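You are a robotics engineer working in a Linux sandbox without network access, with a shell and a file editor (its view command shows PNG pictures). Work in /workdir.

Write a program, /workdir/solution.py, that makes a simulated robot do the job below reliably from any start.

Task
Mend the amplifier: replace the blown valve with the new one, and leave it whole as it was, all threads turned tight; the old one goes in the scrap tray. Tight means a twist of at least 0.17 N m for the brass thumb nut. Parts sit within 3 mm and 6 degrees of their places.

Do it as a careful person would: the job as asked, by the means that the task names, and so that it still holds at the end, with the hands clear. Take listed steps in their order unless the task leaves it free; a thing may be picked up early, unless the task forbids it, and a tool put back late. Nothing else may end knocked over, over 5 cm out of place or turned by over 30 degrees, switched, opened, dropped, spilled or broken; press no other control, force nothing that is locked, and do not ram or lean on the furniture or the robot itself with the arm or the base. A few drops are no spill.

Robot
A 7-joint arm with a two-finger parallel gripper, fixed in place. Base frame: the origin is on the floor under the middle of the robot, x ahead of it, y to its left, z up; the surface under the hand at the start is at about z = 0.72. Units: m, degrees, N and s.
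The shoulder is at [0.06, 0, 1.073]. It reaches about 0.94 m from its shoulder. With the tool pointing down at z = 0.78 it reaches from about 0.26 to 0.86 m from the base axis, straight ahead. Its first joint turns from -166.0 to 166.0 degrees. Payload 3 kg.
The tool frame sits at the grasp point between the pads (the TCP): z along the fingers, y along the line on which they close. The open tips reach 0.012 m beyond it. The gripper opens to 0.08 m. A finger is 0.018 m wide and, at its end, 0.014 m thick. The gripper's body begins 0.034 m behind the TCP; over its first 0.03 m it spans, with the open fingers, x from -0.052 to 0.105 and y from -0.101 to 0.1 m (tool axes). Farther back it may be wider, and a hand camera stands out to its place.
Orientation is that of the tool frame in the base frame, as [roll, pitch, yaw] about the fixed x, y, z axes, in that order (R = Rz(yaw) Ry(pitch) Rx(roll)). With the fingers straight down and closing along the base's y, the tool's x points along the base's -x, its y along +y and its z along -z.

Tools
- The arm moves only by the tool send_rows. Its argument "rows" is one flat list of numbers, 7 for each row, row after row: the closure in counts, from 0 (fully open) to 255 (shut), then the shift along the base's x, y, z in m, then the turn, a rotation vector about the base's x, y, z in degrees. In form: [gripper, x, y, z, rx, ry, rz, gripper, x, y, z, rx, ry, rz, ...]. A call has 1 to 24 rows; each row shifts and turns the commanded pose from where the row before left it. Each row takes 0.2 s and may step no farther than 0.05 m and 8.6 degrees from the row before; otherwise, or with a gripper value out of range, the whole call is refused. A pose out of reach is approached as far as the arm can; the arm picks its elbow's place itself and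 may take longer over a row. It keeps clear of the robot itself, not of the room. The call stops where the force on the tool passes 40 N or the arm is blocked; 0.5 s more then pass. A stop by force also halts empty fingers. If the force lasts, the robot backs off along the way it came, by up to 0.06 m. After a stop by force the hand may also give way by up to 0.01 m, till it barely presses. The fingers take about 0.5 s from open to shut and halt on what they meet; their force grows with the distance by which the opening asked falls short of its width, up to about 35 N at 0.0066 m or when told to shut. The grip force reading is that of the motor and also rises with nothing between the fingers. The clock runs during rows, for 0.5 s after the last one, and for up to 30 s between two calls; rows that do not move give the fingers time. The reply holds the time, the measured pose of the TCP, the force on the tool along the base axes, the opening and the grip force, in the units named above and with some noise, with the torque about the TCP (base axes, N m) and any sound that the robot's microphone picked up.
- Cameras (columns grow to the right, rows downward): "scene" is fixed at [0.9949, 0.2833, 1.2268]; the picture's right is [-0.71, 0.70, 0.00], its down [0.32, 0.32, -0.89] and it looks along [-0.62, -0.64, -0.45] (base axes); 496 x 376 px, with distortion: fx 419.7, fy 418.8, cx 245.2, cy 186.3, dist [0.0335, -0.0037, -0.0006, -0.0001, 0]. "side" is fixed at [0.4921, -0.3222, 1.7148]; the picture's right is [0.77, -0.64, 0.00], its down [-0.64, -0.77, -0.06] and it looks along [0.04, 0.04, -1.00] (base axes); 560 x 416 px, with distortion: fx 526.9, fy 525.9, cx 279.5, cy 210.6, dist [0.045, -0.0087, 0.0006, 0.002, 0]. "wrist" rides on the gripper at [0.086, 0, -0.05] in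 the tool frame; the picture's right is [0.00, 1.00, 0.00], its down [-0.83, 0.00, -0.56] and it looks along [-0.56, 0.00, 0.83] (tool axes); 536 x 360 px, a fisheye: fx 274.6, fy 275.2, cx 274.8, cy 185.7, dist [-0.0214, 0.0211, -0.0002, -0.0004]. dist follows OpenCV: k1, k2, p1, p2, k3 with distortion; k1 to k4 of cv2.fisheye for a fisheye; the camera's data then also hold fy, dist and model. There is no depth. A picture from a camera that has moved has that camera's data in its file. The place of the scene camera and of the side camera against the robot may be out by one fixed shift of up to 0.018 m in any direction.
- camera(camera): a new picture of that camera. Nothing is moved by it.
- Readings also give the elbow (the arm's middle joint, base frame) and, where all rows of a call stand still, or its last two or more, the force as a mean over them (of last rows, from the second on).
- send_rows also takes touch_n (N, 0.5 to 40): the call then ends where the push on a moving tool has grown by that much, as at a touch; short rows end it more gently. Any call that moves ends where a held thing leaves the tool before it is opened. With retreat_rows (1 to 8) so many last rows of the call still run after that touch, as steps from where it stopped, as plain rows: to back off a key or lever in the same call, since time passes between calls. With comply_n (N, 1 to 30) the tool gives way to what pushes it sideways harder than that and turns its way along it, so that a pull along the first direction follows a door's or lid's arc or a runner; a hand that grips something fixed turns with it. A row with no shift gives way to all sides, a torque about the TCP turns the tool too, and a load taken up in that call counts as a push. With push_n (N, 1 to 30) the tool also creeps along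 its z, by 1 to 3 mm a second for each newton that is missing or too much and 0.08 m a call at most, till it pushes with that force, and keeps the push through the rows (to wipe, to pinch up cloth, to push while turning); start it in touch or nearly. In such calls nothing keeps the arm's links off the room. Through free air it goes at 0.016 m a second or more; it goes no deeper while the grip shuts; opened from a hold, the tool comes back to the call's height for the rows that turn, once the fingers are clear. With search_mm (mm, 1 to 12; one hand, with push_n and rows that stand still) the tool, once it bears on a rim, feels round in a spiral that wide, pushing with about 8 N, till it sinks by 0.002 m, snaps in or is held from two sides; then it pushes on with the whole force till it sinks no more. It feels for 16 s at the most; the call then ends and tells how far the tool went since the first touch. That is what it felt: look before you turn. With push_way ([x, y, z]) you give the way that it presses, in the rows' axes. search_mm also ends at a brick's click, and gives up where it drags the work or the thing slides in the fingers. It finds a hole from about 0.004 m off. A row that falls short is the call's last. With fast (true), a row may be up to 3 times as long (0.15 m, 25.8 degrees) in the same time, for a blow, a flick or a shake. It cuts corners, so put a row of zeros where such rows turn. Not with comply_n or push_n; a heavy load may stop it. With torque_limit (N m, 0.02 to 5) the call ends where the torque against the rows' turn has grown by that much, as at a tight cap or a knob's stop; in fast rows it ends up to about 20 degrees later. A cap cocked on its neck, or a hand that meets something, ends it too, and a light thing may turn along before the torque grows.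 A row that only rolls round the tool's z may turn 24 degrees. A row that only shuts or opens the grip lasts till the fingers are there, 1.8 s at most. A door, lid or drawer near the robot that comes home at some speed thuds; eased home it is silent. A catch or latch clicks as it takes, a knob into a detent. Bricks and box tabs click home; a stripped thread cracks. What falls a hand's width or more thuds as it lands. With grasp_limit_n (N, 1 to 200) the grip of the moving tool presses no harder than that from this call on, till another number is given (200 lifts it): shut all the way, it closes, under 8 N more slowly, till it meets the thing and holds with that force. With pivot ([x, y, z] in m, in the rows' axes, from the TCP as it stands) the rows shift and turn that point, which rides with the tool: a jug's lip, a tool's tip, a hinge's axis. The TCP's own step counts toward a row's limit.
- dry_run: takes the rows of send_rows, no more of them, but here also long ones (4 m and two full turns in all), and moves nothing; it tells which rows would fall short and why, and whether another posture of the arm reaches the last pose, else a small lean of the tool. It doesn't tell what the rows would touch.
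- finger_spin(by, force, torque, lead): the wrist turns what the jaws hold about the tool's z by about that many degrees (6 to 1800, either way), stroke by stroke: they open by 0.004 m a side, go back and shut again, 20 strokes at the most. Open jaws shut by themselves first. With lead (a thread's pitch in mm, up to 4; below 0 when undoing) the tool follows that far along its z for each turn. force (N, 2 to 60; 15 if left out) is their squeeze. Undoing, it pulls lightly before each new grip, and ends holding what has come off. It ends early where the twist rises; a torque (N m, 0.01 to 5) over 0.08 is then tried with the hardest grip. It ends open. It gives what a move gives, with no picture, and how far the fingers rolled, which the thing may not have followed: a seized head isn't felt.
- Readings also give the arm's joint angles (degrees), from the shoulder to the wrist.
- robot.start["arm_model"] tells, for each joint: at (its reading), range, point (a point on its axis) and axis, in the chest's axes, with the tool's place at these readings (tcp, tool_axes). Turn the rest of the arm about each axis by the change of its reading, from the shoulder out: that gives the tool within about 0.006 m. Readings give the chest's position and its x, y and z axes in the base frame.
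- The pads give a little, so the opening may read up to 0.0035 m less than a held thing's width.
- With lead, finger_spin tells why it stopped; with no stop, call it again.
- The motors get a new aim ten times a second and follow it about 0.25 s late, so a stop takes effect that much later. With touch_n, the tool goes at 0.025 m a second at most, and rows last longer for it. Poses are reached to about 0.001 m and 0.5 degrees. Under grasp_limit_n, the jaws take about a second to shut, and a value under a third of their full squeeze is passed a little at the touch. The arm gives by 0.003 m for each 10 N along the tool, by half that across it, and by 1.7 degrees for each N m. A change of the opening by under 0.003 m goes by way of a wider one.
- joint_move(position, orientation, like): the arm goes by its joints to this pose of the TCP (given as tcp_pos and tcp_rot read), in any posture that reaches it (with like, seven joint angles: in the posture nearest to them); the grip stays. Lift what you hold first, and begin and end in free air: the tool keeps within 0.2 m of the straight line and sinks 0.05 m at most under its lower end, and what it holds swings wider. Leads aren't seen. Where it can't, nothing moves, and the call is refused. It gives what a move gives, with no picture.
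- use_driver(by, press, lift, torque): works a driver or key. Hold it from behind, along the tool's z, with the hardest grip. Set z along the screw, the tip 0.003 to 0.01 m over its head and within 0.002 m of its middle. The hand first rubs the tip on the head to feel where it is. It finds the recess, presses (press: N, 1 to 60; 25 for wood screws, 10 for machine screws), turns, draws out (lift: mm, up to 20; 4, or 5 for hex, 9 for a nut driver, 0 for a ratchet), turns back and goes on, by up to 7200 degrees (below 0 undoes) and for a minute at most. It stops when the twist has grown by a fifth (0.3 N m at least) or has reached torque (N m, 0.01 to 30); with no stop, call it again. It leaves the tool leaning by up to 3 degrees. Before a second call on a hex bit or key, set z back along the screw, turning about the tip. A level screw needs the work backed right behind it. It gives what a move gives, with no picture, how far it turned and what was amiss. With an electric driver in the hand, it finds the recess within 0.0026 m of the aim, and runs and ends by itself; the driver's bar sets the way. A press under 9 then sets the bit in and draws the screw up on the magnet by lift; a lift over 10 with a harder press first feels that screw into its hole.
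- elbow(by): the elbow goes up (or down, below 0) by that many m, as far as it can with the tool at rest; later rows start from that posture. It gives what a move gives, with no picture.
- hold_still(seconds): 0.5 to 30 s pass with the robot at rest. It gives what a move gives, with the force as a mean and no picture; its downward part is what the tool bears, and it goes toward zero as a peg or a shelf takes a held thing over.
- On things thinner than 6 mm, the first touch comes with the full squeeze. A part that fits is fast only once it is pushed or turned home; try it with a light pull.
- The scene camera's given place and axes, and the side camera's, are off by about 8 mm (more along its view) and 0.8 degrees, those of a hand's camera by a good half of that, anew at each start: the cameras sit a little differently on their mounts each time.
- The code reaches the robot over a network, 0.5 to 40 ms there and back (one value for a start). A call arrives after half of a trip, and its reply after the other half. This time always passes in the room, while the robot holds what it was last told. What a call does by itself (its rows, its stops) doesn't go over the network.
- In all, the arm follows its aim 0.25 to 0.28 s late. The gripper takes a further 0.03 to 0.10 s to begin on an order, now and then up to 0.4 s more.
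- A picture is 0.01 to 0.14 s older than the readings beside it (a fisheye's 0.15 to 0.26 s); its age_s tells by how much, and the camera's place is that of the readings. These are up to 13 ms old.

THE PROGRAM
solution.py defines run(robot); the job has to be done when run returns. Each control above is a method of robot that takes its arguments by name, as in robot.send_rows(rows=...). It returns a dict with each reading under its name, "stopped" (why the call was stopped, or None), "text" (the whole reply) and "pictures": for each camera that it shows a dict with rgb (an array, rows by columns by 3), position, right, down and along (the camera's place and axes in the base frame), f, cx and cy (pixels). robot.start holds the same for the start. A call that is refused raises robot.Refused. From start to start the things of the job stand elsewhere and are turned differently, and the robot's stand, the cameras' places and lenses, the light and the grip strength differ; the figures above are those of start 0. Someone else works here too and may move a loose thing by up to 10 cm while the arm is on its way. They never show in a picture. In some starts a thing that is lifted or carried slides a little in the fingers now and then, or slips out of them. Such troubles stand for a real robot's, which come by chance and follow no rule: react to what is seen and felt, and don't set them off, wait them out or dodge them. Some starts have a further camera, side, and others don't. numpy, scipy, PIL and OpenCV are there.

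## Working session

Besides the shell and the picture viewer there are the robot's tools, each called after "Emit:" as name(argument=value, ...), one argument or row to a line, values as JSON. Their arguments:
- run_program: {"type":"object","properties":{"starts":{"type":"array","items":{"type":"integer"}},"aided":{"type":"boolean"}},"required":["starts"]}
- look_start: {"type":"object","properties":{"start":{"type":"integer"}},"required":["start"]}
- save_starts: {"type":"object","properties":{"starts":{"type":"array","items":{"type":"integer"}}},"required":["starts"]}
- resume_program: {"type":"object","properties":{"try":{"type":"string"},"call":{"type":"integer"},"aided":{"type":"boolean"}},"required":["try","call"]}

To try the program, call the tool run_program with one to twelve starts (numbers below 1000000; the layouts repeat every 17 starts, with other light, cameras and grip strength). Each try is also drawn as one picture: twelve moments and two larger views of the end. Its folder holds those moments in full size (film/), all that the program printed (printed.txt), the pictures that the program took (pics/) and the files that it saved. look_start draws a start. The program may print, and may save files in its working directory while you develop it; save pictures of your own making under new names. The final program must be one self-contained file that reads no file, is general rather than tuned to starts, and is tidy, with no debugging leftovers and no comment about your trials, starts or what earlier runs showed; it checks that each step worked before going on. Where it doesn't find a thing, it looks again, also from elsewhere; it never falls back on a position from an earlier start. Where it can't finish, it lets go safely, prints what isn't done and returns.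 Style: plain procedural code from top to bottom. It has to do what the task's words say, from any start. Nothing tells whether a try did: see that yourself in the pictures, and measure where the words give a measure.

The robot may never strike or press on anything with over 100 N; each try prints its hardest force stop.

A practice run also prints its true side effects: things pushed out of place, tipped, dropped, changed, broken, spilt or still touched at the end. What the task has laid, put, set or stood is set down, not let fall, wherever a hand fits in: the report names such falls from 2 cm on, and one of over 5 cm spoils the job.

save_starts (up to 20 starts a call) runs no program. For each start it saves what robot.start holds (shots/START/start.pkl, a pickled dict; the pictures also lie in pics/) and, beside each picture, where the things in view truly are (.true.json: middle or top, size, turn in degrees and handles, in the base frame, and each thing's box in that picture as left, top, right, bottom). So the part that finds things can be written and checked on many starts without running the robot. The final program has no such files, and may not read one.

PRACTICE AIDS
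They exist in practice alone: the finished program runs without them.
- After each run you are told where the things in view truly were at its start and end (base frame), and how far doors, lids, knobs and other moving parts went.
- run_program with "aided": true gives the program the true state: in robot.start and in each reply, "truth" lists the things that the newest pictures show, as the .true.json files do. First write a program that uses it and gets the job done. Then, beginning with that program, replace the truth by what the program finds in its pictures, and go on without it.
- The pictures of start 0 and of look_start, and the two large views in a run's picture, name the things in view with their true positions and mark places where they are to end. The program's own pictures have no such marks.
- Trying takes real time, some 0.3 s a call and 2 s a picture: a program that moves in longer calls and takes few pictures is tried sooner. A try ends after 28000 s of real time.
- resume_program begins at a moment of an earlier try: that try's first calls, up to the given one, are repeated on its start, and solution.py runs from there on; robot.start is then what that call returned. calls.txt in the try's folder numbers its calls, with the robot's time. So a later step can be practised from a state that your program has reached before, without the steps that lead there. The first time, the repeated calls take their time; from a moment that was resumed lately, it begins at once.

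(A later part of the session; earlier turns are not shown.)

View /workdir/runs/075_start130/film.png

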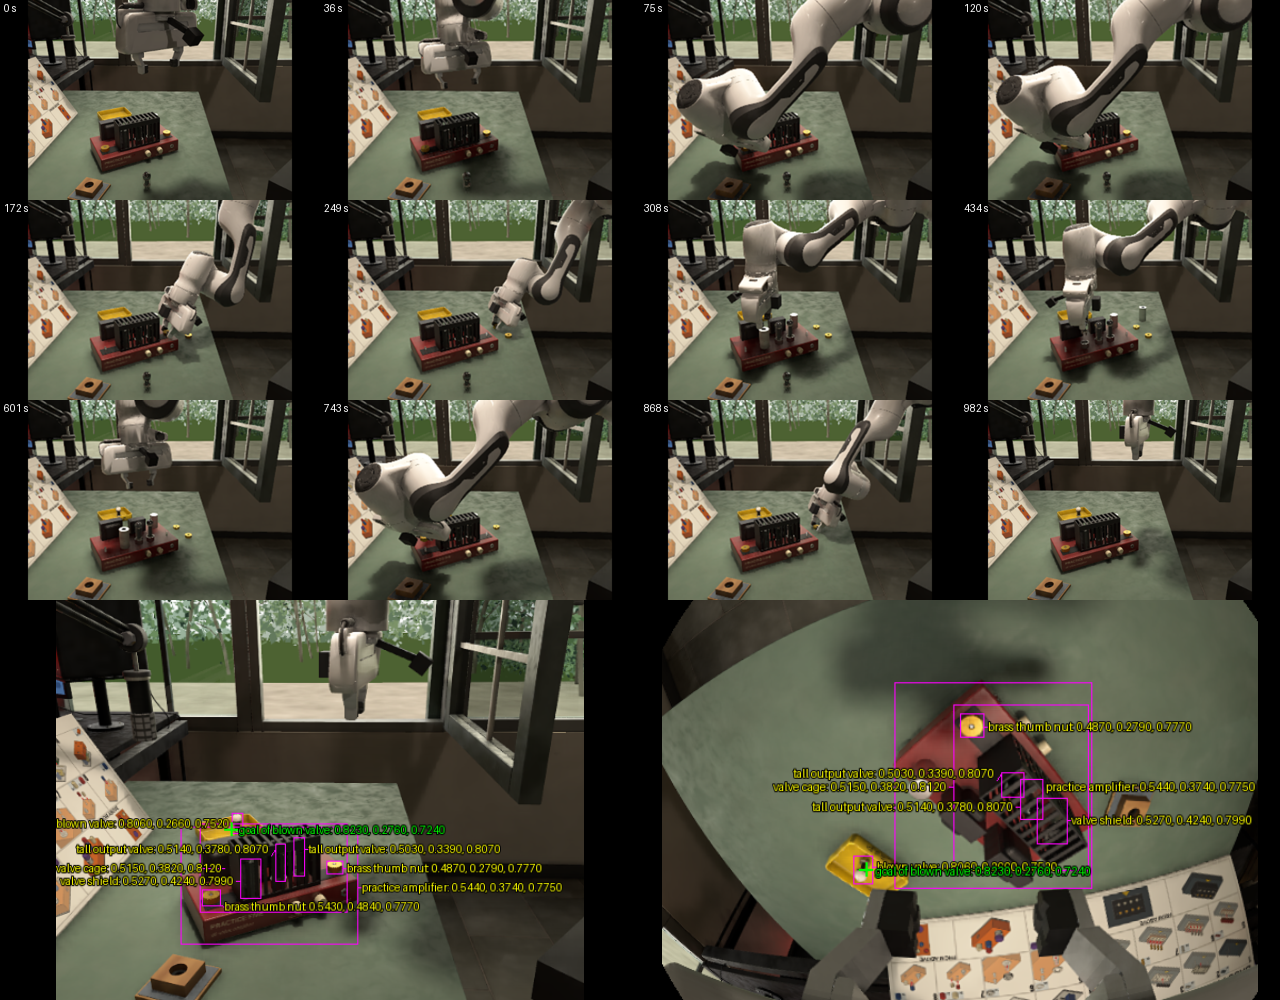

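```bash
cd /workdir && cmp solution.py tmp/final_075.py && echo same && python3 -m py_compile solution.py && wc -l solution.py && grep -nE "open\(|pickle|truth|imwrite|\.save\(|np\.load" solution.py | head; for d in runs/075_start*; do echo "== $d"; cat $d/printed.txt | head -12; done
```

```text
same
1606 solution.py
== runs/075_start120
The amplifier is mended.
== runs/075_start121
Trouble: the amplifier is not where it was.
The amplifier is mended.
== runs/075_start122
Trouble: the fingers did not close on the right nut.
Trouble: the hand was stopped at the right nut.
The amplifier is mended.
== runs/075_start123
The amplifier is mended.
== runs/075_start124
Trouble: the cage is not where it was.
The amplifier is mended.
== runs/075_start125
The amplifier is mended.
== runs/075_start126
Trouble: the fingers met something beside the new valve.
The amplifier is mended.
== runs/075_start127
The amplifier is mended.
== runs/075_start128
Trouble: the hand was stopped on its way.
The amplifier is mended.
== runs/075_start129
The amplifier is mended.
== runs/075_start130
Trouble: the shield caught on its way down.
Trouble: the cage did not come up with the hand.
The amplifier is mended.
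== runs/075_start131
The amplifier is mended.
```

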